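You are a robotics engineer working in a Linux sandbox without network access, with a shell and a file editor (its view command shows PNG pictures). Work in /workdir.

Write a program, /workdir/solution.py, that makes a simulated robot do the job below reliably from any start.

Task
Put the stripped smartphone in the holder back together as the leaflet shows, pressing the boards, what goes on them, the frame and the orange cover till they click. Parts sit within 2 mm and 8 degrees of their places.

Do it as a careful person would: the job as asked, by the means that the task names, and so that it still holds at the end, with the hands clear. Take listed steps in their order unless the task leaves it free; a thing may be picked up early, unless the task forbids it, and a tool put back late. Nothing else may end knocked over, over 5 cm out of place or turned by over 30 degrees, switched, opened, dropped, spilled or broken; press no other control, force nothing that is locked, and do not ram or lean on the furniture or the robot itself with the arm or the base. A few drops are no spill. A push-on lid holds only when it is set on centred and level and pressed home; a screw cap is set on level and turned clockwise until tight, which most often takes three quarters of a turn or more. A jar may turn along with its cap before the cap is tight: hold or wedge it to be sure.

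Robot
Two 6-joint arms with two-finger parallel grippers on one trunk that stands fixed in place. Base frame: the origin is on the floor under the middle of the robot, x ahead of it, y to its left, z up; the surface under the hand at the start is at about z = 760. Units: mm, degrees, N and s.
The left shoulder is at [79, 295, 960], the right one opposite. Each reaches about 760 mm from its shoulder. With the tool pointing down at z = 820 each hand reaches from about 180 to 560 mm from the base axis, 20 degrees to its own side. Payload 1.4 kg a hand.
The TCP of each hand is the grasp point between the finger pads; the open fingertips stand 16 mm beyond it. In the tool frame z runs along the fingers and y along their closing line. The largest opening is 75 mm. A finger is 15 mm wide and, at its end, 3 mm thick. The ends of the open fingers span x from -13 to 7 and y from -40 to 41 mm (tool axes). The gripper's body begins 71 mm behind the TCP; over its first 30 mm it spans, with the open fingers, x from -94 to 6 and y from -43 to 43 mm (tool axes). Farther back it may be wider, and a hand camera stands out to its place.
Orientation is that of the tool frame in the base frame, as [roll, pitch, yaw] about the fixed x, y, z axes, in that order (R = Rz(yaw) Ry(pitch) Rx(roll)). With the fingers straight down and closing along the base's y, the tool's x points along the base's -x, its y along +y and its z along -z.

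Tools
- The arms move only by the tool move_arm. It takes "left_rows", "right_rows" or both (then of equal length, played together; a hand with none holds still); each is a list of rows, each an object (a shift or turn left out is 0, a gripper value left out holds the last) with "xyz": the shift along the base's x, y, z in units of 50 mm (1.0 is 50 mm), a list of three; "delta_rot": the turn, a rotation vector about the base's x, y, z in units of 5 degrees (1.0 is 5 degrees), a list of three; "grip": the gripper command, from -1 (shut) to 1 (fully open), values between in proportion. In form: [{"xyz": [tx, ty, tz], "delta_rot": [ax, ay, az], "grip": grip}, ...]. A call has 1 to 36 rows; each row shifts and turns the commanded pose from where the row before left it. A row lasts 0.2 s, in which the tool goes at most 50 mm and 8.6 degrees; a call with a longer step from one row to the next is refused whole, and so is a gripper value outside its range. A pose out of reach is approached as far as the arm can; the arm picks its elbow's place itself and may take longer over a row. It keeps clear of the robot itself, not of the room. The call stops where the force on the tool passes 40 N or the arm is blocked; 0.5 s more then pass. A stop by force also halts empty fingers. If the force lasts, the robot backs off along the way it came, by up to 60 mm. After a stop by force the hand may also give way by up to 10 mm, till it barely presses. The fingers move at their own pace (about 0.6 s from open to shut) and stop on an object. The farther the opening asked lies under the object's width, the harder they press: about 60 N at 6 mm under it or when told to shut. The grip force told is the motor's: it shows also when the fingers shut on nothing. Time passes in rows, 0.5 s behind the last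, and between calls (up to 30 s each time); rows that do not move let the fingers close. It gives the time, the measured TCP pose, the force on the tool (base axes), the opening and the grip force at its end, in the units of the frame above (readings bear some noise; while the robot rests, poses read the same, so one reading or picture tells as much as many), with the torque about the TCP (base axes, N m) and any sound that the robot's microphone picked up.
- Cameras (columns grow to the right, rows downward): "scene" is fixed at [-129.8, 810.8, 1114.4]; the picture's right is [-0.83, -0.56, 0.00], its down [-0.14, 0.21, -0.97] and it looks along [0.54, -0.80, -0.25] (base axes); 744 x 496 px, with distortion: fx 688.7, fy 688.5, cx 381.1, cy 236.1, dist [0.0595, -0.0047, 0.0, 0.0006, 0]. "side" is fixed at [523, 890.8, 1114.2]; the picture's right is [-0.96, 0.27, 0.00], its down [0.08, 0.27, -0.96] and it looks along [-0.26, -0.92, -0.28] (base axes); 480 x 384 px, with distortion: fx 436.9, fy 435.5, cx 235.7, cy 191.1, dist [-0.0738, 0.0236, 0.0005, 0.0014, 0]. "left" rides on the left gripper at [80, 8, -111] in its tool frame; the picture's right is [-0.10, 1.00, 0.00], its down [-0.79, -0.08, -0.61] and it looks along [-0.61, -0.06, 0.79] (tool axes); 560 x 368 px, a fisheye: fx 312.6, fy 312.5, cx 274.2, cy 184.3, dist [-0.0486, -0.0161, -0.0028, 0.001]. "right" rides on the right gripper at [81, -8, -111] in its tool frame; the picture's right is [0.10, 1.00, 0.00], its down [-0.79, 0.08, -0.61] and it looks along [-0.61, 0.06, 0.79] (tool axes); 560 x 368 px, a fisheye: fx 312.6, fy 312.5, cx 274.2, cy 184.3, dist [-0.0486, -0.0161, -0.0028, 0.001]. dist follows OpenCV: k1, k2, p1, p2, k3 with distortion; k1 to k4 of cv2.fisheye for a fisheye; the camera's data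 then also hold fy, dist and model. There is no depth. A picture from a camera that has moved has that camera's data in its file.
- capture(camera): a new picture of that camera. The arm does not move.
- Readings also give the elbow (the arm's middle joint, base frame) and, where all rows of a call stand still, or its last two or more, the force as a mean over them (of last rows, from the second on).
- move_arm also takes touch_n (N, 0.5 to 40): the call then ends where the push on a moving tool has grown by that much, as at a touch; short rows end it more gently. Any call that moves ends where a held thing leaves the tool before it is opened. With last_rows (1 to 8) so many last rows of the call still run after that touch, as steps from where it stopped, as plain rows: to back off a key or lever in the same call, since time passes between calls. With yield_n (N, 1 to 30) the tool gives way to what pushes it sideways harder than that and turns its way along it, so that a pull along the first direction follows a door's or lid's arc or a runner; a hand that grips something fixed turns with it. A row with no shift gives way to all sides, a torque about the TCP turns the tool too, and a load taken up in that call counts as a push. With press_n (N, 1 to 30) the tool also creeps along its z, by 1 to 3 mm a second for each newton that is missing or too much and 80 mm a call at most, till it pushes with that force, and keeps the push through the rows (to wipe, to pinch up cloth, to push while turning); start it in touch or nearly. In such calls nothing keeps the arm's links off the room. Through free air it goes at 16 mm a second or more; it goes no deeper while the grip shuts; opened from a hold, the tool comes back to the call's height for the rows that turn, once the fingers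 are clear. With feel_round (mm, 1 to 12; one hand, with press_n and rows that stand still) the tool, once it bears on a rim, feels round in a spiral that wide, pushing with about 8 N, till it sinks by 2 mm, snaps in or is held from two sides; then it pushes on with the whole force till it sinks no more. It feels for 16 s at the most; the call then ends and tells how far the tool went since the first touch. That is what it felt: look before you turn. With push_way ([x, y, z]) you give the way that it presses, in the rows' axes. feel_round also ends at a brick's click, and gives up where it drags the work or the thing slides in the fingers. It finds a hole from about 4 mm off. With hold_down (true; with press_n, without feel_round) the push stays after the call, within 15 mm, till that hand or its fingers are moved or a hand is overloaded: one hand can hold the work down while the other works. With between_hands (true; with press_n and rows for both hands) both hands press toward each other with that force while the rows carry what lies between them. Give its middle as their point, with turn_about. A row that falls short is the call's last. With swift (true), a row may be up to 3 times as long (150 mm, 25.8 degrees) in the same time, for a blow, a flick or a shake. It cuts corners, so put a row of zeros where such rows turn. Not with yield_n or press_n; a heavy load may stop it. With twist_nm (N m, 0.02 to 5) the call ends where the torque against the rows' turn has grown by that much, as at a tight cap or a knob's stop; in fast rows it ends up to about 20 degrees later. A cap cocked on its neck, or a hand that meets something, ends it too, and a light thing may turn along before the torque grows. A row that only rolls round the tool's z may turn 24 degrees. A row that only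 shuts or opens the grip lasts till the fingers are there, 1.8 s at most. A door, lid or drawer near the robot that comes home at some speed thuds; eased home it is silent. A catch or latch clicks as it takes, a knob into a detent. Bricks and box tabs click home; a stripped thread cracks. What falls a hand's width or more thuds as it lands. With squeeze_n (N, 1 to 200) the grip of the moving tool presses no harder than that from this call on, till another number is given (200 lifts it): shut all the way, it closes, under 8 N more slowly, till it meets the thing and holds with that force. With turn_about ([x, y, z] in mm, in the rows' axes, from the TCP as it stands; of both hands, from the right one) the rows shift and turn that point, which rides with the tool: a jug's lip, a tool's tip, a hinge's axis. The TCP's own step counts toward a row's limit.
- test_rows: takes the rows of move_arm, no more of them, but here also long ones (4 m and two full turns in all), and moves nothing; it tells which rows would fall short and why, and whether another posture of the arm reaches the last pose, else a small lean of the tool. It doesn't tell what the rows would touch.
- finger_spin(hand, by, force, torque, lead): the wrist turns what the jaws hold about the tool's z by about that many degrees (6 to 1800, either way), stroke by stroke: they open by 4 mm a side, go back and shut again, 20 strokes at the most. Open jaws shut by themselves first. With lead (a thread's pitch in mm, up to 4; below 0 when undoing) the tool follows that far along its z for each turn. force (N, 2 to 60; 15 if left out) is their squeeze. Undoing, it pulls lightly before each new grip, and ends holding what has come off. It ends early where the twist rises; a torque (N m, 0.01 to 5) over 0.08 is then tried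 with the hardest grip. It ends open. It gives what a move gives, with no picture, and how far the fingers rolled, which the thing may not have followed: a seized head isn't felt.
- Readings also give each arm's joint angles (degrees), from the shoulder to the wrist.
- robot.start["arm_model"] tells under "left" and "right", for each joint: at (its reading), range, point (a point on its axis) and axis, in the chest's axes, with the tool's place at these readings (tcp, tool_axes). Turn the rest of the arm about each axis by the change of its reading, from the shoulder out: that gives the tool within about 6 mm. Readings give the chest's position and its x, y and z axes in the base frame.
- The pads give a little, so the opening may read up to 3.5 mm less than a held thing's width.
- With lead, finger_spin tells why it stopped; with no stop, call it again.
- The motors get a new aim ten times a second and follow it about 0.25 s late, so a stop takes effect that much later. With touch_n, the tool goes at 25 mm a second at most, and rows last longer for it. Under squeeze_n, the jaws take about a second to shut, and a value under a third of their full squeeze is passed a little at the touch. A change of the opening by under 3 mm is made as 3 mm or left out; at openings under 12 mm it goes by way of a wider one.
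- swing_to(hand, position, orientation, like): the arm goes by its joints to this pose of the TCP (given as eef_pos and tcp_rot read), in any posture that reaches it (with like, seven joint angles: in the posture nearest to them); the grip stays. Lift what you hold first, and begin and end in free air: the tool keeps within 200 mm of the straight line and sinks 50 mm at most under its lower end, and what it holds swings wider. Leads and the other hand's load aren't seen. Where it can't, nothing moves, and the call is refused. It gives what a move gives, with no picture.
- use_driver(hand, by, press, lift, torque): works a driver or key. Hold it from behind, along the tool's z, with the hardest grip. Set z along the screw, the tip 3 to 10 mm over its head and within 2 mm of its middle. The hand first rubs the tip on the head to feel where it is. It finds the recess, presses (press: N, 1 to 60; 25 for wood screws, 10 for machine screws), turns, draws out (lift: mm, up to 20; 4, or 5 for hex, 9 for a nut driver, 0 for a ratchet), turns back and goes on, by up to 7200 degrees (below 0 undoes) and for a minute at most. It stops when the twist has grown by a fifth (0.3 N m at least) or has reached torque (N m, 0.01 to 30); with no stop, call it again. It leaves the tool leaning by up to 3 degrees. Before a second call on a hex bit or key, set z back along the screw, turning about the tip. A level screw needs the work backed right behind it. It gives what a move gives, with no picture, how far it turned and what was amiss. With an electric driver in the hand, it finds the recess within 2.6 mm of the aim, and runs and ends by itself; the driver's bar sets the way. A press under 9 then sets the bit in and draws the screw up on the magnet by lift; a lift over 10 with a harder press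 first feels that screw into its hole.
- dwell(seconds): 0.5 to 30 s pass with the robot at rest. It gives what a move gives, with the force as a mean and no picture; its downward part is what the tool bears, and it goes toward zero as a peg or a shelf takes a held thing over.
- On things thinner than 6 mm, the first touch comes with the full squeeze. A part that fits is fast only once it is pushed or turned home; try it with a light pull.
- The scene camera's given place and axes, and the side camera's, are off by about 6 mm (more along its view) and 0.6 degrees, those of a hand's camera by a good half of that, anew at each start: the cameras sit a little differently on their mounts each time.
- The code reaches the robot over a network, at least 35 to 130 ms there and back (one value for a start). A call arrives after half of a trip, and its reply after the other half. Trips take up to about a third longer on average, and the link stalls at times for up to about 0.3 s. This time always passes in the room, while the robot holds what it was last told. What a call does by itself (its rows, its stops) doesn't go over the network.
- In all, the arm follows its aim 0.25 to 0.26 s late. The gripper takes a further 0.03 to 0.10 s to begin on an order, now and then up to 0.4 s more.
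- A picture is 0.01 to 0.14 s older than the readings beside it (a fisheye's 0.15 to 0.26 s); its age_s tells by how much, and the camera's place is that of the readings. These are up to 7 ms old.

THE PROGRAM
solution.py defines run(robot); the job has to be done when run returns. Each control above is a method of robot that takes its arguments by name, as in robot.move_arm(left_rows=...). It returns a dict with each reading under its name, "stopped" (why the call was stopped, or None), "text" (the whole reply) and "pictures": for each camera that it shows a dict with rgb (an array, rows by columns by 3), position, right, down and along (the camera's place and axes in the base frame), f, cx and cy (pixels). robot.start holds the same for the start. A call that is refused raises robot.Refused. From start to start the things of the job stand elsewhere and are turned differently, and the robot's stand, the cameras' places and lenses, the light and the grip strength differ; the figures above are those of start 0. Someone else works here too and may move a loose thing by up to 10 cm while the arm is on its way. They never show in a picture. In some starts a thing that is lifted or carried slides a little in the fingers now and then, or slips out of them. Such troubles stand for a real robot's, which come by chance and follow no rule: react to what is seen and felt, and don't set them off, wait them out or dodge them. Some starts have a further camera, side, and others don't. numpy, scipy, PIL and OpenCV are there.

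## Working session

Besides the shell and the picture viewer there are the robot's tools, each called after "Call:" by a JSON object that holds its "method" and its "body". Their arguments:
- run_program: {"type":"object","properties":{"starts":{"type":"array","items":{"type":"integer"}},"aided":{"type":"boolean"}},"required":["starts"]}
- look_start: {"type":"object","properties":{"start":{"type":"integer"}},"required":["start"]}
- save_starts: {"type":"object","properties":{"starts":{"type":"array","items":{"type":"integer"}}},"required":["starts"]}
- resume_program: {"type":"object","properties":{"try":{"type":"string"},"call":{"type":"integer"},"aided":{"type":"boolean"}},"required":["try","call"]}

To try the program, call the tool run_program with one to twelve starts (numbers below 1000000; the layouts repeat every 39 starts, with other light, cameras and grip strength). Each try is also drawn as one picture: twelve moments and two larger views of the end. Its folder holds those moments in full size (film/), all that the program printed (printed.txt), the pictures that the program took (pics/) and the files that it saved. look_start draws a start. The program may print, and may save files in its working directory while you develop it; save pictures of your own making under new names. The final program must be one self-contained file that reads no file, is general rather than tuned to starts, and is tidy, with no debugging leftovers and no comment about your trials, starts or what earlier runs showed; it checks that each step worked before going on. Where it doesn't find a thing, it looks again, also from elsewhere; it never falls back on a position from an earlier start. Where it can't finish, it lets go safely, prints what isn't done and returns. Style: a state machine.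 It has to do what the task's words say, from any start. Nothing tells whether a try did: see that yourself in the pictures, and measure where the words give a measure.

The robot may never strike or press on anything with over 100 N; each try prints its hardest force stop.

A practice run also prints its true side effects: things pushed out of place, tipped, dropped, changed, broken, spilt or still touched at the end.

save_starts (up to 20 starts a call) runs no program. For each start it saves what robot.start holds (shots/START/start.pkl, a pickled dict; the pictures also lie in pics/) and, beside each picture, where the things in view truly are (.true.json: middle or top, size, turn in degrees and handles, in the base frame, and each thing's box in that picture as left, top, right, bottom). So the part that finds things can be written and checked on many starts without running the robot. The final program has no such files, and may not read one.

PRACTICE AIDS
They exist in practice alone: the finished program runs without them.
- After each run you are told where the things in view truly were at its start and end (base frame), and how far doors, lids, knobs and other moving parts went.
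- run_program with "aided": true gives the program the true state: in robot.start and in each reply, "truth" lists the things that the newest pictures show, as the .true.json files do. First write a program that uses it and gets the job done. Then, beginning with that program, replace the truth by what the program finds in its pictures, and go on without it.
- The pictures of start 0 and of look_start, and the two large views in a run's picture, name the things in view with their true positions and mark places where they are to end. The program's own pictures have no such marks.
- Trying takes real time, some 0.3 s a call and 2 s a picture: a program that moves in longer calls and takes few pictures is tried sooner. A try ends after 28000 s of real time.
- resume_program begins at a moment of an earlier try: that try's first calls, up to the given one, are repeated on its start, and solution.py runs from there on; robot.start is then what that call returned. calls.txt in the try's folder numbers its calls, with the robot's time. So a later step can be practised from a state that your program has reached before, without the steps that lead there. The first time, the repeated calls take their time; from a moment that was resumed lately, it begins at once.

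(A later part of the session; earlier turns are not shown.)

```bash
cd /workdir; ls; ls dev dev/src runs; wc -l dev/src/*; cat solution.py
```

```text
dev
pics
runs
shots
solution.py
start0
t2.py
truth_tab.py
dev:
__pycache__
an14.py
an14b.py
an16.py
ba.pkl
ba.py
cal.py
cam.py
close.py
col.py
devrun.py
dyn.py
dyn2.py
edge.py
fba.py
fuse.py
gba.pkl
gba.py
gba2.py
guard.py
kin.py
leaf.py
mont.py
ortho.py
pba.py
pba_battery.pkl
pba_charging.pkl
pba_clip.pkl
pba_cover.pkl
pba_earpiece.pkl
pba_frame.pkl
pba_headphone.pkl
pba_logic.pkl
pba_loud.pkl
pba_main.pkl
pba_motor.pkl
pba_selfie.pkl
pba_shield.pkl
pba_sim.pkl
pba_strip.pkl
pba_wide.pkl
plot.py
pre.py
reach.py
s16_32.pkl
s16_9.pkl
src
t_find.py
t_mat.py
truth.py
views.pkl
xl.py

dev/src:
10_geometry.py
20_shapes.py
25_parts.py
30_view.py
35_find.py
40_arm.py
50_grasp.py

runs:
003_start1
004_start0
005_start0
006_start2
007_start28
008_start17
008_start4
008_start6
009_start28
009_start4
010_start28
010_start32
010_start4
011_start10
011_start32
011_start4
012_start27
012_start32
012_start4
013_start32
013_start4
013_start9
014_start32
014_start4
015_start32
016_start32
016_start9
017_start32
017_start9
018_start32
018_start4
019_start32
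019_start4
  101 dev/src/10_geometry.py
  101 dev/src/20_shapes.py
  208 dev/src/25_parts.py
  179 dev/src/30_view.py
  113 dev/src/35_find.py
  335 dev/src/40_arm.py
   66 dev/src/50_grasp.py
 1103 total
import sys; sys.path.insert(0,'/workdir/dev')
from pre import *
def tw(m): return to_twist(m)*[1,1,1,57.3,57.3,57.3]
def run(robot):
    robot=devrun.Rec(robot); s=devrun.startno(); TR=truth(s);rng=np.random.default_rng(s)
    k={32:1,4:0}[s];a=setup(robot,(k,))[k];parts={p.name:p for p in make_parts()}
    def see(part,p,info,frozen=False,reach=6):
        v=a.capture()
        if frozen: v.hand=a.hand;v.camera=v.hand@a.mount;v.hide_hand(a.mount,v.opening,2)
        else: a.locate(v,BENCH_EDGES)
        keep(v,a.name,part.name)
        plan=Plan(v,p[:3,3],part.radius+30,.5 if part.radius<20 else 1)
        sc,q=search(plan,part,p[:3,3],reach,heading(p)+np.array([-8,0,8]))
        f=fit_part([v],part,q,info);v.part=f.pose
        return f,sc
    def seat(part): return part.on.seat@part.seat if part.on else part.seat
    for name in {4:['logic board','sim reader','wide camera'],32:['selfie camera','charging board','loudspeaker']}[s]:
      try:
        part=parts[name];t=[t for n,t in TR.items() if n.endswith(part.name)][0]
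        p=shift(*t['w'][:2],7 if part.stand else 0)@turn('z',t['yaw']+90)
        goal=seat(part);opts=[]
        for grip in part.grips:
            for b in ((90,-90),(0,180))[grip.axis]:
                for lean in (0,10,20,30):
                    g=make_grasp(part,grip,b,lean,[(UP,grip.floor)])
                    if a.reach(goal@g.hand,grip.width+10) is None or a.reach(shift(z=25)@goal@g.hand,grip.width+10) is None: continue
                    for T in part.turns():
                        if a.reach(p@T@g.hand,grip.width+14) is not None and a.reach(shift(z=25)@p@T@g.hand,grip.width+14) is not None: opts.append((g.cost+lean/20+abs(b)/200,g,T,b))
        if not opts: P(name,'no plan');continue
        _,g,T,b=min(opts,key=lambda o:o[0]);p=p@T;w=g.grip.width;op=w+10
        P(name,'bearing',b,'lean',g.lean,'t',robot.t)
        a.travel(a.joints_for(shift(z=25)@p@g.hand),op)
        info=certainty([2,2,3 if part.stand else .1],[.2,.2,8])
        f,sc=see(part,p,info);p=f.pose
        a.servo(shift(z=7)@p@g.hand,(1,1,2))
        f,sc=see(part,p,info,True,3);p=shift(*f.pose[:3,3])@turn('z',heading(f.pose))
        if not part.stand:
            low=lambda: apply(a.hand,tip_corners(op))[:,2].min()
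            a.land(low());z1=low();a.press(6);z=low();P('  touch',z1,z,a.force)
            p=shift(z=z)@p;a.lift(g.grip.floor)
            f,sc=see(part,p,info,True,3);p=shift(*f.pose[:3,3])@turn('z',heading(f.pose))
        ok=a.servo(p@g.hand,(1.2,1.2,.35),1.5);P('  at grasp',ok,a.count,tw(inverse(p@g.hand)@a.hand))
        before=inverse(a.hand)@p
        a.play([a.aim]*7,0,squeeze_n=25);P('  shut',a.opening,tw(inverse(p@g.hand)@a.hand));a.lift(25)
        v=a.capture();v.camera=a.mount;v.hide_hand(a.mount,v.opening,1)
        ex=inverse(g.hand);ex[[0,2],3]=before[[0,2],3]
        f=fit_part([v],part,ex,certainty([.7,.7,.2],[1.5,1.5,2]));held=f.pose;P('  held',round(f.share,2),tw(inverse(ex)@held),'vs plan',tw(g.hand@held))
        pt=held[:3,3];target=goal@inverse(held)
        def rel(goal=goal):
            v=a.locate(a.capture(),BENCH_EDGES);keep(v,a.name,part.name);v.part=v.hand@held
            return tw(inverse(goal)@v.hand@held)
        bay=shift(0,-15,FLOOR_Z);tip=lambda:(inverse(goal)@a.hand@held)[:3,3]
        a.travel(a.joints_for(shift(z=12)@bay@inverse(held)));rel();a.servo(shift(z=4)@bay@inverse(held),(2,2,2),point=pt);e=rel(bay)
        a.land(e[2],pt);a.press(5,point=pt);P('  bay',rel(bay));a.lift(10)
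        a.servo(shift(z=10)@target,(2,2,2),point=pt);rel();snap=False
        for k in range(5):
            way=np.array([(1,1),(-1,1),(1,-1),(-1,-1),(1,-1)][k],float)
            if name=='sim reader': way[0]=1
            size=2*part.half;off=np.minimum(2,.22*size);tl=np.clip(1.2/(size-off),2.5*DEG,9*DEG);c=np.r_[way*part.half,0]
            tilted=goal@shift(*(c[:2]-way*off))@pose(from_vector(np.array([-way[1]*tl[1],way[0]*tl[0],0])))@shift(*-c)
            pc=apply(held,c);at=lambda:apply(inverse(goal)@a.hand,pc)-c
            a.servo(shift(z=4)@tilted@inverse(held),(.7,.7,1.2),point=pc);rel();h=at()
            a.land(h[2],pc);P('  way',way,'hover',h,'landed',at(),a.force)
            side=np.zeros(2)
            for ax in ((0,1),(1,0))[k%2]:
                L=[]
                for F in (1,2,3,4):
                    side[ax]=way[ax]*F;a.press(1.5,side,point=pc);L.append(at())
                    if at()[ax]*way[ax]>2.5: break
                P('     drag',ax,*L,a.force);side[ax]=way[ax]*.7
            a.press(4,way*1.5,np.r_[0,0,0,miss_between(a.hand@held,goal)[3:]],pc,5);P('     level',at(),rel(),a.force,a.reply.get('heard'))
            if a.reply.get('heard'): snap=True;break
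            if k<4: a.lift(6)
        if part.clicks and not snap:
            for F in (7,10,13,17,22,28):
                a.press(F,point=pt);h=a.reply.get('heard');P('  press',F,a.force,h,tip())
                if h: break
        a.press(2,point=pt);a.play([a.aim]*4,w+3);a.lift(20);a.play([a.aim]*3,60)
        f,sc=see(part,goal,certainty([1,1,1],[3,3,3]),reach=1.5);P('  final',round(sc,2),round(f.share,2),tw(inverse(goal)@f.pose))
      except Trouble as e: P('trouble',e);break
      save()
```

```bash
cd /workdir; cat dev/src/10_geometry.py dev/src/40_arm.py
```

```text
import enum
import itertools
import math
from dataclasses import dataclass, field

import cv2
import numpy as np
from scipy.spatial.transform import Rotation

cv2.setNumThreads(1)
DEG = math.pi / 180


# ---------------------------------------------------------------- geometry

def pose(rotation=None, place=(0, 0, 0)):
    m = np.eye(4)
    if rotation is not None:
        m[:3, :3] = rotation
    m[:3, 3] = place
    return m


def shift(x=0.0, y=0.0, z=0.0):
    return pose(None, (x, y, z))


def inverse(m):
    return pose(m[:3, :3].T, -m[:3, :3].T @ m[:3, 3])


def apply(m, points):
    return np.asarray(points, float) @ m[:3, :3].T + m[:3, 3]


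def spin(axis, angle):
    """Rotation matrix about a unit axis (radians)."""
    x, y, z = axis
    c, s = math.cos(angle), math.sin(angle)
    t = 1 - c
    return np.array([[t * x * x + c, t * x * y - s * z, t * x * z + s * y],
                     [t * x * y + s * z, t * y * y + c, t * y * z - s * x],
                     [t * x * z - s * y, t * y * z + s * x, t * z * z + c]])


def turn(axis, degrees):
    """Pose that turns about the x, y or z axis."""
    return pose(spin(np.eye(3)["xyz".index(axis)], degrees * DEG))


def from_vector(vector):
    angle = math.sqrt(vector @ vector)
    return spin(vector / angle, angle) if angle > 1e-12 else np.eye(3)


def to_vector(rotation):
    return cv2.Rodrigues(np.ascontiguousarray(rotation))[0].ravel() if np.trace(rotation) < 2.99 else \
        0.5 * np.array([rotation[2, 1] - rotation[1, 2], rotation[0, 2] - rotation[2, 0],
                        rotation[1, 0] - rotation[0, 1]]) * (1 + (3 - np.trace(rotation)) / 6)


def from_twist(twist):
    return pose(from_vector(twist[3:]), twist[:3])


def to_twist(m):
    return np.concatenate([m[:3, 3], to_vector(m[:3, :3])])


def miss_between(a, b):
    """The shift and turn that lead from one pose to another, in the outer frame's axes."""
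    return np.concatenate([b[:3, 3] - a[:3, 3], to_vector(b[:3, :3] @ a[:3, :3].T)])


def apart(a, b):
    """Distance (mm) and angle (degrees) between two poses."""
    twist = to_twist(inverse(a) @ b)
    return np.linalg.norm(twist[:3]), np.linalg.norm(twist[3:]) / DEG


def heading(m):
    return math.atan2(m[1, 0], m[0, 0]) / DEG


def unit(vector):
    vector = np.asarray(vector, float)
    return vector / (np.linalg.norm(vector, axis=-1, keepdims=True) + 1e-12)


def certainty(mm, degrees):
    """Information matrix of a pose that is known to within these spreads."""
    spread = np.concatenate([np.broadcast_to(mm, 3), np.broadcast_to(degrees, 3) * DEG])
    return np.diag(spread ** -2.0)


FINGERS_DOWN = pose(np.diag([-1.0, 1.0, -1.0]))


def hand_pose(place, bearing=0.0, lean=0.0):
    """The hand with its fingers closing level, leaning its tips out towards a bearing."""
    return shift(*place) @ turn("z", bearing) @ turn("y", -lean) @ FINGERS_DOWN


# ---------------------------------------------------------------- an arm

class Trouble(Exception):
    """A step that didn't go as planned."""


class Chain:
    """An arm's joints as its motors reckon them, in the base frame."""

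    def __init__(self, start, name):
        model = start["arm_model"][name]
        chest = pose(np.array(start["chest axes"]).T, start["chest position"])
        self.used = [i for i, (low, high) in enumerate(model["range"]) if high > low]
        self.zero = np.array(model["at"])[self.used] * DEG
        self.limits = np.array(model["range"])[self.used].T * DEG
        self.points = apply(chest, model["point"])[self.used]
        self.axes = unit(np.array(model["axis"]) @ chest[:3, :3].T)[self.used]
        self.tool = chest @ pose(np.array(model["tool_axes"]).T, model["tcp"])
        self.tool[:3, :3] = Rotation.from_matrix(self.tool[:3, :3]).as_matrix()

    def forward(self, q):
        """The tool's pose and its Jacobian."""
        rotation, place, axes, points = np.eye(3), np.zeros(3), [], []
        for axis, point, angle in zip(self.axes, self.points, q - self.zero):
            axes.append(rotation @ axis)
            points.append(rotation @ point + place)
            rotation = rotation @ spin(axis, angle)
            place = points[-1] - rotation @ point
        tool = pose(rotation, place) @ self.tool
        a, r = np.array(axes).T, (tool[:3, 3] - np.array(points)).T
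        return tool, np.array([a[1] * r[2] - a[2] * r[1], a[2] * r[0] - a[0] * r[2], a[0] * r[1] - a[1] * r[0], *a])

    def solve(self, goal, q, margin=0.0):
        """Joint angles for a pose, sought from q on; None where it is out of reach."""
        weights, last = np.array([1, 1, 1, 200, 200, 200.0]), math.inf
        for count in range(60):
            tool, jacobian = self.forward(q)
            miss = miss_between(tool, goal) * weights
            size = np.linalg.norm(miss)
            if size < 0.01:
                return q
            if count > 8 and size > 0.97 * last:
                break
            a, last = jacobian * weights[:, None], size
            change = np.linalg.solve(a.T @ a + np.eye(6) * (0.1 + 5 * size), a.T @ miss)
            q = np.clip(q + change * min(1, 0.5 / np.abs(change).max()), self.limits[0] + margin, self.limits[1] - margin)
        return None


class Arm:
    """One arm with its hand and camera. Poses are those of the true hand, in the mat frame.

    A Kalman filter learns from each picture of the bench how the true hand differs from the
    readings: the base's pose, joint offsets, sag, the tool's seat and the joints' passing play.
    """

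    BASE, OFFSET, SAG, SEAT, PLAY = slice(0, 6), slice(6, 12), slice(12, 15), slice(15, 21), slice(21, 27)
    PLAY_SPREAD = np.array([0.16, 0.1, 0.12, 0.24, 0.2, 0.2]) * DEG
    KICK = np.array([0.3, 1.2, 0.7, 0.3, 0.3, 0.6]) * DEG       # a passing push of the aim that overcomes friction
    LEAST = np.array([0.03, 0.04, 0.08, 0.08, 0.08, 0.2]) * DEG     # smaller steps aren't worth a kick
    STIFFNESS = np.array([80, 80, 80, 10, 10, 10.0]) * 1000     # N mm a radian

    def __init__(self, robot, name):
        self.robot, self.name = robot, name
        self.side = 1 if name == "left" else -1
        self.chain = Chain(robot.start, name)
        self.read(robot.start)
        self.aim = self.q.copy()
        self.mount = inverse(self.reading) @ View(robot.start["pictures"][name]).camera
        self.base = np.eye(4)
        self.state = np.zeros(27)
        self.state[[4, 7]] = -0.8 * DEG, 0.65 * DEG
        self.spread = np.diag(np.concatenate([
            [20, 30, 5, 0.5 * DEG, 0.5 * DEG, 3 * DEG], np.array([1, 1, 1.5, 2.5, 2.5, 2.5]) * DEG,
            np.full(3, 0.7 * DEG), [0.5, 0.5, 0.5, 0.25 * DEG, 0.25 * DEG, 0.25 * DEG], self.PLAY_SPREAD]) ** 2)
        self.seen_at = self.q.copy()
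        self.kick = self.KICK.copy()
        self.load = np.zeros(6)     # the part of the aim that makes the hand press
        self.rest = self.chain.solve(hand_pose((270, 340 * self.side, 1000), 10 * self.side), self.q)

    # -- where the hand is

    def read(self, reply):
        self.reply = reply
        angles = Rotation.from_euler("xyz", reply[self.name + "_tcp_rot"], degrees=True)
        self.reading = pose(angles.as_matrix(), reply[self.name + "_eef_pos"])
        joints = np.array(reply[self.name + "_joint angles"])[self.chain.used] * DEG
        tool, jacobian = self.chain.forward(joints)
        weights = np.repeat([1 / 0.04, 1 / (0.035 * DEG)], 3)
        slopes = jacobian * weights[:, None]
        self.q = joints + np.linalg.solve(slopes.T @ slopes + np.eye(6) / (0.05 * DEG) ** 2,
                                          slopes.T @ (weights * miss_between(tool, self.reading)))
        self.force = np.array(reply.get(self.name + "_mean force", reply[self.name + "_force"]))
        self.opening = reply[self.name + "_width"]

    def slack(self, q, state):
        """True joint angles less the read ones."""
        slack = state[self.OFFSET] + state[self.PLAY]
        slack[1:4] += state[self.SAG] * [math.sin(q[1]) + math.sin(q[1] + q[2]) - 1.5,
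                                        math.sin(q[1] + q[2]) - 0.8, math.cos(q[1] + q[2] + q[3]) + 0.9]
        return slack

    def hand_at(self, q, state=None):
        state = self.state if state is None else state
        tool = self.chain.forward(q + self.slack(q, state))[0]
        return from_twist(state[self.BASE]) @ self.base @ tool @ from_twist(state[self.SEAT])

    @property
    def hand(self):
        return self.hand_at(self.q)

    @property
    def shoulder(self):
        return apply(self.base, self.chain.points[0])

    def joints_for(self, hand, near=None, margin=2.0):
        """The readings at which the true hand has this pose, or None."""
        tool = inverse(from_twist(self.state[self.BASE]) @ self.base) @ hand @ inverse(from_twist(self.state[self.SEAT]))
        if near is None:
            out = tool[:3, 3] - 44 * tool[:3, 0] - 170 * tool[:3, 2] - self.chain.points[0]
            bearing = math.atan2(out[1], out[0])
            roll = (math.atan2(-tool[0, 1], tool[1, 1]) - bearing + math.pi) % (2 * math.pi) - math.pi
            near = np.array([bearing * self.chain.axes[0, 2], 0.8, 1.2, 1.1, 1.57, roll * self.chain.axes[5, 2]])
        q = self.chain.solve(tool, near, -4 * DEG)
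        if q is None:
            return None
        q = q - self.slack(q, self.state)
        low, high = self.chain.limits
        return q if np.all(q > low + margin * DEG) and np.all(q < high - margin * DEG) else None

    def capture(self):
        """A picture from the hand's camera, with the readings that belong to it."""
        view = View(self.robot.capture(camera=self.name)["pictures"][self.name])
        view.q, view.opening = self.q, self.opening
        return view

    def locate(self, view, edges):
        """Finds the bench in a picture, learns from it, and gives the view its true camera pose."""
        kept = np.ones(27)
        kept[self.PLAY] = 0.9 * np.exp(-np.abs(view.q - self.seen_at) / (1.5 * DEG))
        self.state, self.spread, self.seen_at = self.state * kept, self.spread * np.outer(kept, kept), view.q
        self.spread[self.PLAY, self.PLAY] += np.diag((1 - kept[self.PLAY] ** 2) * self.PLAY_SPREAD ** 2)
        hand = self.hand_at(view.q)
        view.camera = hand @ self.mount
        view.hide_hand(self.mount, view.opening, 3)
        slopes = np.array([to_twist(hand @ inverse(self.hand_at(view.q, self.state + nudge))) / 1e-4
                           for nudge in 1e-4 * np.eye(27)]).T
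        information = np.linalg.inv(slopes @ self.spread @ slopes.T)
        fit = fit_edges([(view, edges)], np.eye(4), information, (6, 4, 2.5, 1.5))
        if fit.share < 0.5 or np.trace(np.linalg.inv(information)[:3, :3]) > 10 ** 2:
            tries = [fit_edges([(view, edges)], guess, information, (10, 7, 4, 2.5, 1.5), np.eye(4))
                     for guess in find_bench(view)]
            fit = max([fit] + tries, key=lambda f: f.matched)
        view.located = fit.matched > 40 and fit.share > 0.3
        view.fit = fit
        if view.located:
            gain = self.spread @ slopes.T @ information
            self.state = self.state + gain @ to_twist(fit.pose)
            self.spread = self.spread - gain @ (np.linalg.inv(information) - np.linalg.inv(fit.information)) @ gain.T
            self.spread = (self.spread + self.spread.T) / 2
            view.camera = inverse(fit.pose) @ view.camera
            left = inverse(self.hand_at(view.q)) @ view.camera @ inverse(self.mount)
            self.state[self.SEAT] = to_twist(from_twist(self.state[self.SEAT]) @ left)
        view.hand = view.camera @ inverse(self.mount)
        return view

    def find_mount(self, views):
        """Learns from the fingers' outlines how the camera truly sits on the hand."""
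        for view in views:
            view.camera = np.eye(4)
        sights = [(view, moved(finger_edges(view.opening), inverse(self.mount))) for view in views]
        tries = [fit_edges(sights, shift(x, y), certainty((2, 2, 4), 0.2), (8, 5, 3, 2, 1.5), np.eye(4))
                 for x in (-3, 0, 3) for y in (-3, 0, 3)]
        fit = max(tries, key=lambda f: f.matched)
        self.mount = self.mount @ inverse(fit.pose)
        return fit

    # -- room

    def clearance(self, hand, opening=FULL_OPENING):
        """How far the hand's body keeps from the bench, the leaflet and the robot's stand."""
        hull = apply(hand, HAND_HULL)
        over_holder = np.all(np.abs(hull[:, :2]) < np.array(HOLDER[:2]) + 30, axis=1)
        gaps = [(hull[:, 2] - np.where(over_holder, 32, 14)).min()]
        hull = np.vstack([hull, apply(hand, finger_corners(opening, 1)), apply(hand, finger_corners(opening, -1))])
        aside = np.maximum(LEAFLET_SPAN[0] - hull[:, 1], hull[:, 1] - LEAFLET_SPAN[1]) - 25
        gaps.append(np.maximum((hull - LEAFLET_FOOT) @ LEAFLET_NORMAL, aside).min())
        hull = apply(inverse(self.base), hull)
        gaps.append(np.maximum(hull[:, 0] - STAND_FRONT, hull[:, 2] - STAND_TOP).min() - 10)
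        gaps.append(np.linalg.norm(np.abs(hull[:, :2]) - np.abs(self.chain.points[0, :2]), axis=1).min() - PILLAR)
        return min(gaps)

    def reach(self, hand, opening=FULL_OPENING, near=None):
        """Joint angles for a pose that leaves the hand room, or None."""
        return self.joints_for(hand, near) if self.clearance(hand, opening) > 3 else None

    def above(self, q):
        """Postures that lead from this one up to the travelling height."""
        hand, postures = self.hand_at(q), []
        inward = unit((self.shoulder - hand[:3, 3]) * [1, 1, 0])
        while hand[2, 3] < TRAVEL_Z - 1:
            rise = min(TRAVEL_Z - hand[2, 3], 25.0)
            for draw in (0, 0.3, 0.7, 1.5):
                higher = shift(*(rise * (UP + draw * inward))) @ hand
                found = self.joints_for(higher, postures[-1] if postures else q, 0.5)
                if found is not None and found[2] > min(q[2], 14 * DEG) - DEG:
                    break
            else:
                break
            hand = higher
            postures.append(found)
        return postures

    def passable(self, start, end):
        ends = [self.hand_at(start), self.hand_at(end)]
        hands = [self.hand_at(start + (end - start) * part) for part in np.linspace(0, 1, 14)[1:-1]]
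        return (min(map(self.clearance, hands)) > min(15, *(self.clearance(hand) - 3 for hand in ends))
                and min(hand[2, 3] for hand in hands) > min(TRAVEL_Z, *(hand[2, 3] for hand in ends)) - 8)

    def route(self, end):
        """Postures that lead to a goal over everything on the bench."""
        out, back = [self.aim] + self.above(self.aim), [end] + self.above(end)
        ways = [[]]
        for part in (0.3, 0.6, 1.0):
            ways.append([q + part * (self.rest - q) * [0, 1, 1, 1, 1, 0] for q in (out[-1], back[-1])])
        for way in ways:
            stops = [out[-1]] + way + [back[-1]]
            if all(self.passable(a, b) for a, b in zip(stops, stops[1:])):
                break
        return out[1:] + way + back[::-1]

    # -- moving

    def rows(self, path):
        tools = [self.chain.forward(q)[0] for q in [self.aim, *path]]
        return [{"xyz": ((b[:3, 3] - a[:3, 3]) / 50).tolist(),
                 "delta_rot": (to_vector(b[:3, :3] @ a[:3, :3].T) / (5 * DEG)).tolist()}
                for a, b in zip(tools, tools[1:])]

    def play(self, path, opening=None, **options):
        """Sends joint angles as rows."""
        rows = self.rows(path)
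        if opening is not None:
            rows[0]["grip"] = float(np.clip(2 * opening / FULL_OPENING - 1, -1, 1))
        for chunk in np.array_split(rows, math.ceil(len(rows) / 36)):
            self.read(self.robot.move_arm(**{self.name + "_rows": list(chunk)}, **options))
            if self.reply["stopped"]:
                self.aim, self.load = self.q.copy(), np.zeros(6)
                return False
        self.aim = np.array(path[-1])
        return True

    def ramp(self, stops, speed=35.0):
        """Joint angles from the aim through these postures, in steps that a row can make."""
        path = []
        for start, end in zip([self.aim] + stops, stops):
            knots = [self.chain.forward(start + (end - start) * part)[0] for part in np.linspace(0, 1, 7)]
            steps = np.array([apart(a, b) for a, b in zip(knots, knots[1:])])
            count = max(1, math.ceil(6.3 * (steps / (speed, min(7.5, speed))).max()))
            path += [start + (end - start) * i / count for i in range(1, count + 1)]
        return path

    def travel(self, end, opening=None):
        """Goes to a posture through free air."""
        for _ in range(3):
            path = self.ramp(self.route(end))
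            way = np.sign(end - ([self.aim] + path)[max(len(path) - 3, 0)])
            if self.play(path + [end + 0.7 * way * self.kick, end], opening) and np.abs(self.q - end).max() < 3 * DEG:
                return
            self.aim = self.q.copy()
        raise Trouble(f"the {self.name} arm can't get to its goal")

    def slopes(self, point):
        """How a point of the hand moves, and the hand turns, with each joint."""
        jacobian = np.kron(np.eye(2), self.base[:3, :3]) @ self.chain.forward(self.q + self.slack(self.q, self.state))[1]
        jacobian[:3] += np.cross(jacobian[3:].T, self.hand[:3, :3] @ point).T
        return jacobian

    def step(self, change, speed=12.0, opening=None):
        """Moves the joints by this much, with a kick that frees them from friction."""
        end, way = self.aim + change, np.sign(change) * (np.abs(change) > self.LEAST)
        path = [q + way * self.kick for q in self.ramp([end], speed)]
        if not self.play(path + [end, end], opening):
            raise Trouble(f"the {self.name} hand met something")

    def servo(self, goal, mm, degrees=1.0, point=TIP, tries=12):
        """Brings a point of the hand to where it is in a pose near by; tells whether it got within the tolerance."""
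        tolerance = np.concatenate([np.broadcast_to(mm, 3), np.broadcast_to(degrees, 3) * DEG])
        weights = tolerance[:3].min() / tolerance
        for count in range(tries + 1):
            miss = miss_between(self.hand @ shift(*point), goal @ shift(*point))
            if np.abs(miss / tolerance).max() < 1 + max(count - tries / 2, 0) / tries:
                self.aim, self.count = self.q.copy(), count
                return True
            if count == tries:
                break
            far = count == 0 or np.linalg.norm(miss[:3]) > 5
            slopes = self.slopes(point) * weights[:, None]
            reluctance = np.diag(np.array([0.2, 0.3, 1, 0.6, 1, 0.8]) * (0.05 if far else 1) / DEG) ** 2
            change = np.linalg.solve(slopes.T @ slopes + reluctance, slopes.T @ (weights * miss))
            before = self.q
            self.step(change * (1 if far else 0.7))
            if not far:
                made, asked = (self.q - before) * np.sign(change), np.abs(change) > 1.5 * self.LEAST
                self.kick *= np.where(asked & (made < 0.2 * np.abs(change)), 1.08, 1)
                self.kick *= np.where(asked & (made > 1.5 * np.abs(change) + self.LEAST), 0.88, 1)
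                self.kick = np.clip(self.kick, 0.6 * self.KICK, 1.7 * self.KICK)
        self.aim, self.count = self.q + 0.5 * (self.aim - self.q), tries + 1
        return False

    def press(self, force, sideways=(0, 0), motion=None, point=TIP, rows=2):
        """Bears down, and sideways, with about this force at a point of the hand, which meanwhile makes a motion."""
        slopes = self.slopes(point)
        load = slopes[:3].T @ [*sideways, -force] / self.STIFFNESS
        change = load - self.load + (0 if motion is None else np.linalg.solve(slopes, motion))
        end, way = self.aim + change, np.sign(change) * (np.abs(change) > self.LEAST)
        self.load = load
        path = [self.aim + change * (i + 1) / rows + 0.5 * way * self.kick for i in range(rows)]
        if not self.play(self.ramp(path) + [end, end]):
            raise Trouble(f"the {self.name} hand met something")

    def land(self, drop, point=TIP, force=2.0):
        self.press(force, motion=[0, 0, -drop, 0, 0, 0], point=point, rows=3)

    def lift(self, rise, opening=None):
        """Stops pressing and rises straight."""
        if self.load.any():
            self.press(0)
        self.step(np.linalg.solve(self.slopes(TIP), [0, 0, rise, 0, 0, 0]) + (self.q - self.aim) * 0.7, 8, opening)

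    def park(self):
        if np.abs(self.q - self.rest).max() > 3 * DEG:
            self.travel(self.rest)
```

```bash
cd /workdir; cat dev/src/20_shapes.py dev/src/25_parts.py
```

```text
# ---------------------------------------------------------------- edge models
# An edge model has a row for each sample point: place, direction, the way into the face that it
# bounds, the colour step expected on entering that face (zero: any), and the normals of the two
# faces that meet there.

UP = np.array([0.0, 0.0, 1.0])
ANY = (0, 0, 0)
BLUE, YELLOW, DARK, WOOD = np.array([[45, 130, 160], [200, 160, 40], [65, 65, 68], [150, 115, 50.0]])


def edge(a, b, inward, step=ANY, faces=(UP, UP), gap=2.0, trim=1.0):
    a, b = np.array(a, float), np.array(b, float)
    length = np.linalg.norm(b - a)
    trim = min(trim, length / 3)
    along = np.linspace(trim, length - trim, max(2, round((length - 2 * trim) / gap) + 1))
    rest = np.concatenate([unit(b - a), inward, unit(step), *faces])
    return np.hstack([a + along[:, None] * unit(b - a), np.tile(rest, (len(along), 1))])


def outline(x0, x1, y0, y1, z, step=ANY, gap=2.0, trim=1.0):
    """The four edges of a level rectangle."""
    more = dict(step=step, gap=gap, trim=trim)
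    return np.vstack([edge((x0, y0, z), (x0, y1, z), (1, 0, 0), **more),
                      edge((x1, y0, z), (x1, y1, z), (-1, 0, 0), **more),
                      edge((x0, y0, z), (x1, y0, z), (0, 1, 0), **more),
                      edge((x0, y1, z), (x1, y1, z), (0, -1, 0), **more)])


def moved(edges, m):
    vectors = edges.reshape(-1, 6, 3).copy()
    vectors[:, [0, 1, 2, 4, 5]] = vectors[:, [0, 1, 2, 4, 5]] @ m[:3, :3].T
    vectors[:, 0] += m[:3, 3]
    return vectors.reshape(-1, 18)


# ---------------------------------------------------------------- the bench
# The mat frame has its origin on the mat under the holder's middle, x away from the robot,
# y along the phone towards its camera end and z up.

TABLE_Z = -6.0
MAT = (-190.2, 79.9, -330.8, 330.8)
JAWS = [(30.9, 35.95, -21.25, 21.25), (-35.95, -30.9, -21.25, 21.25),
        (-16.3, 16.3, 71.5, 76.53), (-16.3, 16.3, -76.53, -71.5)]
JAW_Z = 19.3
HOLDER = (39.92, 88.0, 15.58)
FLOOR_Z = 19.5
TRAVEL_Z = 75.0
STAND_FRONT, STAND_TOP, PILLAR = 167.0, 855.0, 85.0     # the robot's stand and the radius of a shoulder on it
LEAFLET_FOOT, LEAFLET_NORMAL, LEAFLET_SPAN = np.array([83.0, 0, -3]), np.array([-0.866, 0, 0.5]), (-170, 260)


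def bench_edges():
    x, y, z = HOLDER
    x0, x1, y0, y1 = MAT
    rows = [outline(*jaw, JAW_Z, YELLOW - DARK, gap=1.5) for jaw in JAWS]
    for inward, a, b in (((-1, 0, 0), (x, -y, z), (x, y, z)), ((0, 1, 0), (-x, -y, z), (x, -y, z)),
                         ((0, -1, 0), (-x, y, z), (x, y, z))):
        rows.append(edge(a, b, inward, DARK - BLUE, (np.array(inward),) * 2, gap=3.0, trim=3.0))
    for inward, a, b, beyond in (((-1, 0, 0), (x1, y0, 0), (x1, y1, 0), WOOD),
                                 ((1, 0, 0), (x0, y0, 0), (x0, y1, 0), DARK),
                                 ((0, 1, 0), (x0, y0, 0), (x1, y0, 0), DARK),
                                 ((0, -1, 0), (x0, y1, 0), (x1, y1, 0), DARK)):
        rows.append(edge(a, b, inward, BLUE - beyond, gap=7.0, trim=15.0))
    return np.vstack(rows)


BENCH_EDGES = bench_edges()

# ---------------------------------------------------------------- the hand
# In the tool frame the straight side of the fingers faces the camera (+x), and they flare out
# on the other side.

TIP_Z, TIP_HALF, TIP_THICK = 15.3, 6.0, 2.7
TIP = np.array([0, 0, TIP_Z])
FULL_OPENING = 75.0
HAND_HULL = np.array([[x, y, z] for x, z, half in ((6, -58, 55), (-94, -60, 55), (-98, -130, 45), (-90, -200, 50),
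                                                   (0, -200, 50), (102, -110, 24), (82, -92, 24))
                      for y in (-half, half)])
FINGER_SECTIONS = [(TIP_Z, -TIP_HALF, TIP_THICK), (1, -18, 5.2), (-12.3, -30, 7.5), (-28, -48, 14), (-45, -70, 21),
                   (-60, -90, 23)]      # z, the flared side's x, thickness


def finger_corners(opening, side):
    return np.array([[x, side * (opening / 2 + y), z] for z, back, thick in FINGER_SECTIONS
                     for x in (TIP_HALF, back) for y in (0, thick)])


def finger_edges(opening):
    rows = []
    for side in (-1, 1):
        inner_tip, outer_tip, knee, root, back_tip, flare = (np.array([
            [5.7, 0, 14.75], [6.06, 2.69, 15.44], [6.18, 7.51, -12.28], [6.26, 21.08, -45], [-6.18, -0.1, 13.95],
            [-30.9, 0.78, -14]]) + [0, opening / 2, 0]) * [1, side, 1]
        front, inner = np.eye(3)[0], np.array([0, -side, 0])
        for a, b, inward, face in ((outer_tip, knee, inner, front), (knee, root, inner, front),
                                   (inner_tip, outer_tip, -UP, front), (inner_tip, back_tip, -UP, inner),
                                   (back_tip, flare, front, inner)):
            rows.append(edge(a, b, inward, (-0.4, -1, -1), (face, face), gap=1.6, trim=1.5))
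    return np.vstack(rows)


# ---------------------------------------------------------------- the parts
# A part's frame has its origin under its middle and, once it is seated, the mat frame's axes.

class Paint(enum.Enum):
    """Brightness against the mat's (log), red over green, green over blue; then their spreads."""
    MAT = (-0.2, -0.22, -0.065, 0.35, 0.055, 0.03)
    TABLE = (-1.2, 0.035, 0.04, 0.3, 0.04, 0.035)
    WOOD = (-0.1, 0.13, 0.25, 0.4, 0.04, 0.06)
    RED = (-0.28, 0.31, 0.02, 0.3, 0.09, 0.04)
    AMBER = (-0.1, 0.17, 0.135, 0.35, 0.05, 0.045)
    ORANGE = (-0.2, 0.27, 0.125, 0.4, 0.055, 0.04)
    BLACK = (-0.85, -0.01, 0.0, 0.4, 0.05, 0.04)
    GREY = (-0.45, -0.01, 0.01, 0.35, 0.045, 0.04)
    STEEL = (0.0, 0.01, 0.025, 0.45, 0.04, 0.035)
    WHITE = (0.4, 0.0, 0.02, 0.35, 0.045, 0.04)
    GOLD = (0.1, 0.08, 0.16, 0.5, 0.045, 0.06)
    YELLOW = (0.05, 0.1, 0.26, 0.35, 0.045, 0.09)
    BLUE = (-0.3, -0.07, -0.14, 0.3, 0.045, 0.045)
    GREEN = (-0.45, -0.19, 0.14, 0.4, 0.11, 0.07)
    NAVY = (-0.5, -0.06, -0.07, 0.4, 0.06, 0.06)
    SHADOW = (-1.5, -0.12, -0.04, 0.5, 0.08, 0.04)
    DIM_WHITE = (-0.35, -0.04, 0.0, 0.35, 0.06, 0.04)
    DIM_ORANGE = (-0.75, 0.18, 0.11, 0.4, 0.07, 0.05)
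    MIRROR = (-0.6, -0.2, -0.045, 0.4, 0.09, 0.035)

    @property
    def rgb(self):
        light, warm, green = self.value[:3]
        return math.exp(light) * (1 + np.array([2 * warm + green, green - warm, -warm - 2 * green]))


PAINTS = list(Paint)


@dataclass
class Shape:
    """A block, a disc or a flat patch on a part; one without paint is a hole."""
    size: tuple
    z: tuple
    paint: Paint
    side: Paint = None
    at: tuple = (0.0, 0.0)
    corner: float = 0.0
    solid: bool = True

    def covers(self, points, margin=0.0):
        beyond = np.abs(points[:, :2] - self.at) - np.array(self.size) / 2 + self.corner
        return np.linalg.norm(np.maximum(beyond, 0), axis=1) + np.minimum(beyond.max(1), 0) < self.corner + margin

    def rim(self, gap):
        """Points round its outline, and their outward normals."""
        flat, points, normals = np.array(self.size) / 2 - self.corner, [], []
        trim = 0 if self.corner else 0.9
        for normal in np.array([[1, 0], [0, 1], [-1, 0], [0, -1]]):
            across = normal[::-1] * [-1, 1]
            out, half = abs(flat @ normal), abs(flat @ across)
            if half > trim:
                for along in np.linspace(trim - half, half - trim, max(2, int(2 * half / gap))):
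                    points.append((out + self.corner) * normal + along * across)
                    normals.append(normal)
            count = math.ceil(self.corner * math.pi / 2 / gap)
            for angle in (np.arange(count) + 0.5) * math.pi / 2 / max(count, 1):
                normals.append(normal * math.cos(angle) + across * math.sin(angle))
                points.append(out * normal + half * across + self.corner * normals[-1])
        return np.array(points) + self.at, np.column_stack([normals, np.zeros(len(normals))])


def patch(size, z, paint, at=(0.0, 0.0), corner=0.0):
    return Shape(size, (z, z), paint, None, at, corner, False)


def spot(width, z, paint, at=(0.0, 0.0)):
    return patch((width, width), z, paint, at, width / 2)


def socket(size, at, board):
    """The low wall round a seat on a board."""
    return [Shape((size[0] + 2.5, size[1] + 2.5), (2, 3.1), Paint.WHITE, None, at), patch(size, 2.85, board, at)]


@dataclass
class Grip:
    """Two opposite faces: their normal's axis, their middle, how far apart and how long and high they are."""
    axis: int
    middle: tuple
    width: float
    length: float
    z: tuple
    floor: float        # the fingers stay this far over the part's underside at its seat
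    cost: float = 0.0


class Part:
    def __init__(self, name, shapes, seat, symmetry, grips=None, floor=0.0, on=None, clicks=True, stand=None):
        self.name, self.shapes, self.symmetry, self.on, self.clicks = name, shapes, symmetry, on, clicks
        self.seat, self.stand = shift(*seat), stand
        solids = [shape for shape in shapes if shape.solid]
        self.half = np.max([np.abs(s.at) + np.array(s.size) / 2 for s in solids], axis=0)
        self.height = max(s.z[1] for s in solids)
        self.radius = np.linalg.norm(self.half)
        self.middle = np.array([0, 0, self.height / 2])
        self.corners = np.array(list(itertools.product(*zip(-self.half, self.half), (0, self.height))))
        self.blocks = np.array([[[*(s.at + k * np.array(s.size) / 2), z] for k, z in zip((-1, 1), s.z)] for s in solids])
        self.grips = grips or [Grip(axis, (0, 0), 2 * self.half[axis], 2 * self.half[1 - axis], (0, self.height), floor)
                               for axis in (0, 1)]
        self.edges = np.vstack([rows for shape in shapes for rows in self.edges_of(shape)])
        self.samples = np.vstack([rows for shape in shapes if shape.paint for rows in self.samples_of(shape)])

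    def edges_of(self, shape):
        points, outward = shape.rim(1.2 if self.radius < 20 else 2.0)
        below = [s.paint for s in self.shapes[:self.shapes.index(shape)] if s.covers(np.array([shape.at]))[0]]
        step = unit(shape.paint.rgb - below[-1].rgb) if below and shape.paint and below[-1] else ANY
        each = np.ones((len(points), 1))
        along = np.cross(UP, outward)
        yield np.hstack([points, each * shape.z[1], along, -outward, each * step, each * UP, each * UP])
        if shape.side:
            facing = outward - 0.25 * UP
            yield np.hstack([points, each * shape.z[0], along, each * UP, each * ANY, facing, facing])
            yield np.hstack([points, each * shape.z[0], along, -outward, each * ANY, each * -UP, each * -UP])

    def samples_of(self, shape):
        """Rows of place, normal, area and paint over its faces."""
        def rows(points, z, normals, area, paint):
            return np.column_stack(np.broadcast_arrays(*points.T, z, *np.transpose(normals), area, PAINTS.index(paint)))
        size, gap = np.array(shape.size), max(1.1, math.sqrt(np.prod(shape.size)) / 9)
        counts = np.ceil(size / gap).astype(int)
        grid = (np.indices(counts).reshape(2, -1).T + 0.5) / counts * size - size / 2 + shape.at
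        grid = grid[shape.covers(grid)]
        later = self.shapes[self.shapes.index(shape) + 1:]
        bare = ~np.any([s.covers(grid) for s in later] + [np.zeros(len(grid), bool)], axis=0)
        yield rows(grid[bare], shape.z[1], UP, np.prod(size / counts), shape.paint)
        if shape.side:
            yield rows(grid, shape.z[0], -UP, np.prod(size / counts), shape.paint)
            points, outward = shape.rim(1.5 * gap)
            for part in (0.3, 0.7):
                yield rows(points, np.interp(part, (0, 1), shape.z), outward, 0.75 * gap * np.ptp(shape.z), shape.side)

    def edges_from(self, eye):
        """The edges that the part itself doesn't hide from a place in its frame."""
        points = self.edges[:, None, :3]
        way = unit(eye - points) + 1e-9
        inset = np.array([0.5, 0.5, 0.3])
        a, b = (self.blocks[:, 0] + inset - points) / way, (self.blocks[:, 1] - inset - points) / way
        hidden = np.maximum(np.minimum(a, b).max(2), 0.6) < np.maximum(a, b).min(2)
        return self.edges[~hidden.any(1)]

    def turns(self):
        """The turns about its z that leave it as it is."""
        return [turn("z", 360 * i / self.symmetry) for i in range(self.symmetry)]


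def make_parts():
    """The parts in the leaflet's order."""
    p, disc = Paint, 12
    wall = 2.6
    logic = Part("logic board", [
        Shape((50, 34.5), (0, 2), p.NAVY, p.SHADOW), *socket((13.1, 15.2), (13.15, -7.85), p.NAVY),
        *socket((15.2, 14.2), (-11.5, -6.7), p.NAVY), *socket((10.2, 10.2), (12.0, 10.7), p.NAVY),
        *socket((12.2, 12.2), (-12.5, 10.2), p.NAVY),
        *[Shape((3.5, 12.05), (2, 6.55), p.STEEL, None, (x, 0.1)) for x in (-23.27, 23.27)]],
        (0, 31, FLOOR_Z), 1, stand=(15, 135),
        grips=[Grip(0, (0, 0.1), 50, 12, (2, 6.5), 3.0)] + [Grip(1, (x, 0.1), 12, 3.5, (2, 6.5), 3.4, 3) for x in (-23.3, 23.3)])
    charging = Part("charging board", [
        Shape((28.1, 21.3), (0, 2), p.GREEN, p.SHADOW), *socket((12.2, 18.3), (-7.02, -0.36), p.GREEN),
        Shape((7, 6.85), (2, 5.55), p.WHITE, None, (6.75, -7.9))],
        (-6.5, -54, FLOOR_Z), 1, stand=(30, -135),
        grips=[Grip(axis, (6.75, -7.9), 7, 7, (2, 5.5), floor) for axis, floor in ((0, 3.3), (1, 2.6))])
    return [
        Part("headphone module", [Shape((7.9, 12.9), (0, 5.7), p.WHITE, p.DIM_WHITE),
                                  *[patch((5.85, 1.55), 5.9, p.GOLD, (0, y)) for y in (-3.63, 0, 3.63)]],
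             (17, 57.5, FLOOR_Z), 1, floor=wall, clicks=False),
        Part("selfie camera", [Shape((9.1, 9.1), (0, 5.0), p.AMBER, p.DIM_ORANGE), spot(5.85, 5.25, p.BLACK)],
             (-17, 59.5, FLOOR_Z), 4, floor=wall, clicks=False),
        Part("earpiece", [Shape((13.95, 6.95), (0, 4.95), p.BLACK, p.SHADOW), patch((11.4, 4.9), 5.15, p.RED)],
             (0, 61, FLOOR_Z), 2, floor=wall, clicks=False),
        Part("vibration motor", [Shape((9.85, 9.85), (0, 5.1), p.WHITE, p.MIRROR, corner=4.925), spot(6.6, 5.25, p.BLUE)],
             (17.5, -55.5, FLOOR_Z), disc, floor=wall, clicks=False),
        charging, logic,
        Part("sim reader", [Shape((13.1, 15.1), (0, 3.7), p.WHITE, p.DIM_WHITE), patch((7.9, 8.9), 3.9, p.RED),
                            patch((4.7, 5.3), 3.95, p.GOLD)],
             (13.15, -7.85, 2), 2, floor=1.4, on=logic, stand=(-150, 15)),
        Part("shield can", [Shape((15.0, 14.05), (0, 3.7), p.GOLD, p.GREEN)],
             (-11.5, -6.7, 2), 2, floor=1.4, on=logic, stand=(-150, 135)),
        Part("wide camera", [Shape((10, 10), (0, 5.15), p.BLACK, p.SHADOW), spot(5.8, 5.9, p.BLUE), spot(2.8, 5.9, p.BLACK)],
             (12.0, 10.7, 2), 4, floor=1.6, on=logic),
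        Part("main camera", [Shape((11.9, 11.9), (0, 6.75), p.WHITE, p.MIRROR), spot(9.65, 7.15, p.BLACK)],
             (-12.5, 10.2, 2), 4, floor=2.0, on=logic),
        Part("loudspeaker", [Shape((11.9, 18), (0, 5.2), p.GREY, p.SHADOW), patch((8.5, 13.3), 5.6, p.STEEL)],
             (-7.02, -0.36, 2), 2, floor=1.6, on=charging),
        Part("battery", [Shape((48, 52), (0, 5.85), p.WHITE, p.DIM_WHITE), patch((48, 4.4), 5.9, p.YELLOW, (0, 23.8))],
             (0, -15.1, FLOOR_Z), 1, floor=2.8, clicks=False),
        Part("link strip", [Shape((7.2, 60.2), (4.3, 5.27), p.AMBER),
                            *[Shape((6.3, 5.1), (0, 5.55), p.WHITE, p.SHADOW, (0, y)) for y in (-33.33, 33.33)]],
             (1.2, -15, FLOOR_Z + 2), 2,
             grips=[Grip(0, (0, 0), 7, 50, (4.3, 5.3), 4.0)] + [Grip(0, (0, y), 7, 6, (0, 5.5), 2, 1) for y in (-33.3, 33.3)]),
        Part("connector clip", [Shape((18.6, 9.1), (1.4, 2.35), p.STEEL),
                                *[Shape((5.6, 8.9), (0, 3.6), p.STEEL, p.MIRROR, (x, 0)) for x in (-12.1, 12.1)],
                                *[spot(1.85, 3.7, p.BLACK, (x, 0)) for x in (-12.0, 12.0)]],
             (1.2, -11.5, 5.7), 2, floor=0.8, on=logic, stand=(-97, -75)),
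        Part("mid frame", [Shape((55.6, 137), (0, 10.5), p.GREY, p.SHADOW, corner=7.2), patch((53, 53.9), 10.5, None, (0, -14.95)),
                           patch((36.6, 13.4), 10.7, p.WHITE, (0, 23.66)), spot(10.7, 10.5, None, (-12.5, 40.75)),
                           spot(8.7, 10.5, None, (12.1, 41.25))],
             (0, 0, FLOOR_Z), 1, floor=4.0),
        Part("rear cover", [Shape((59.05, 140), (0, 10.3), p.ORANGE, p.DIM_ORANGE, corner=9.3),
                            patch((41.9, 17.9), 10.7, p.BLACK, (0, 40.73), 5.2)],
             (0, 0, FLOOR_Z + 1), 1, floor=4.0)]
```

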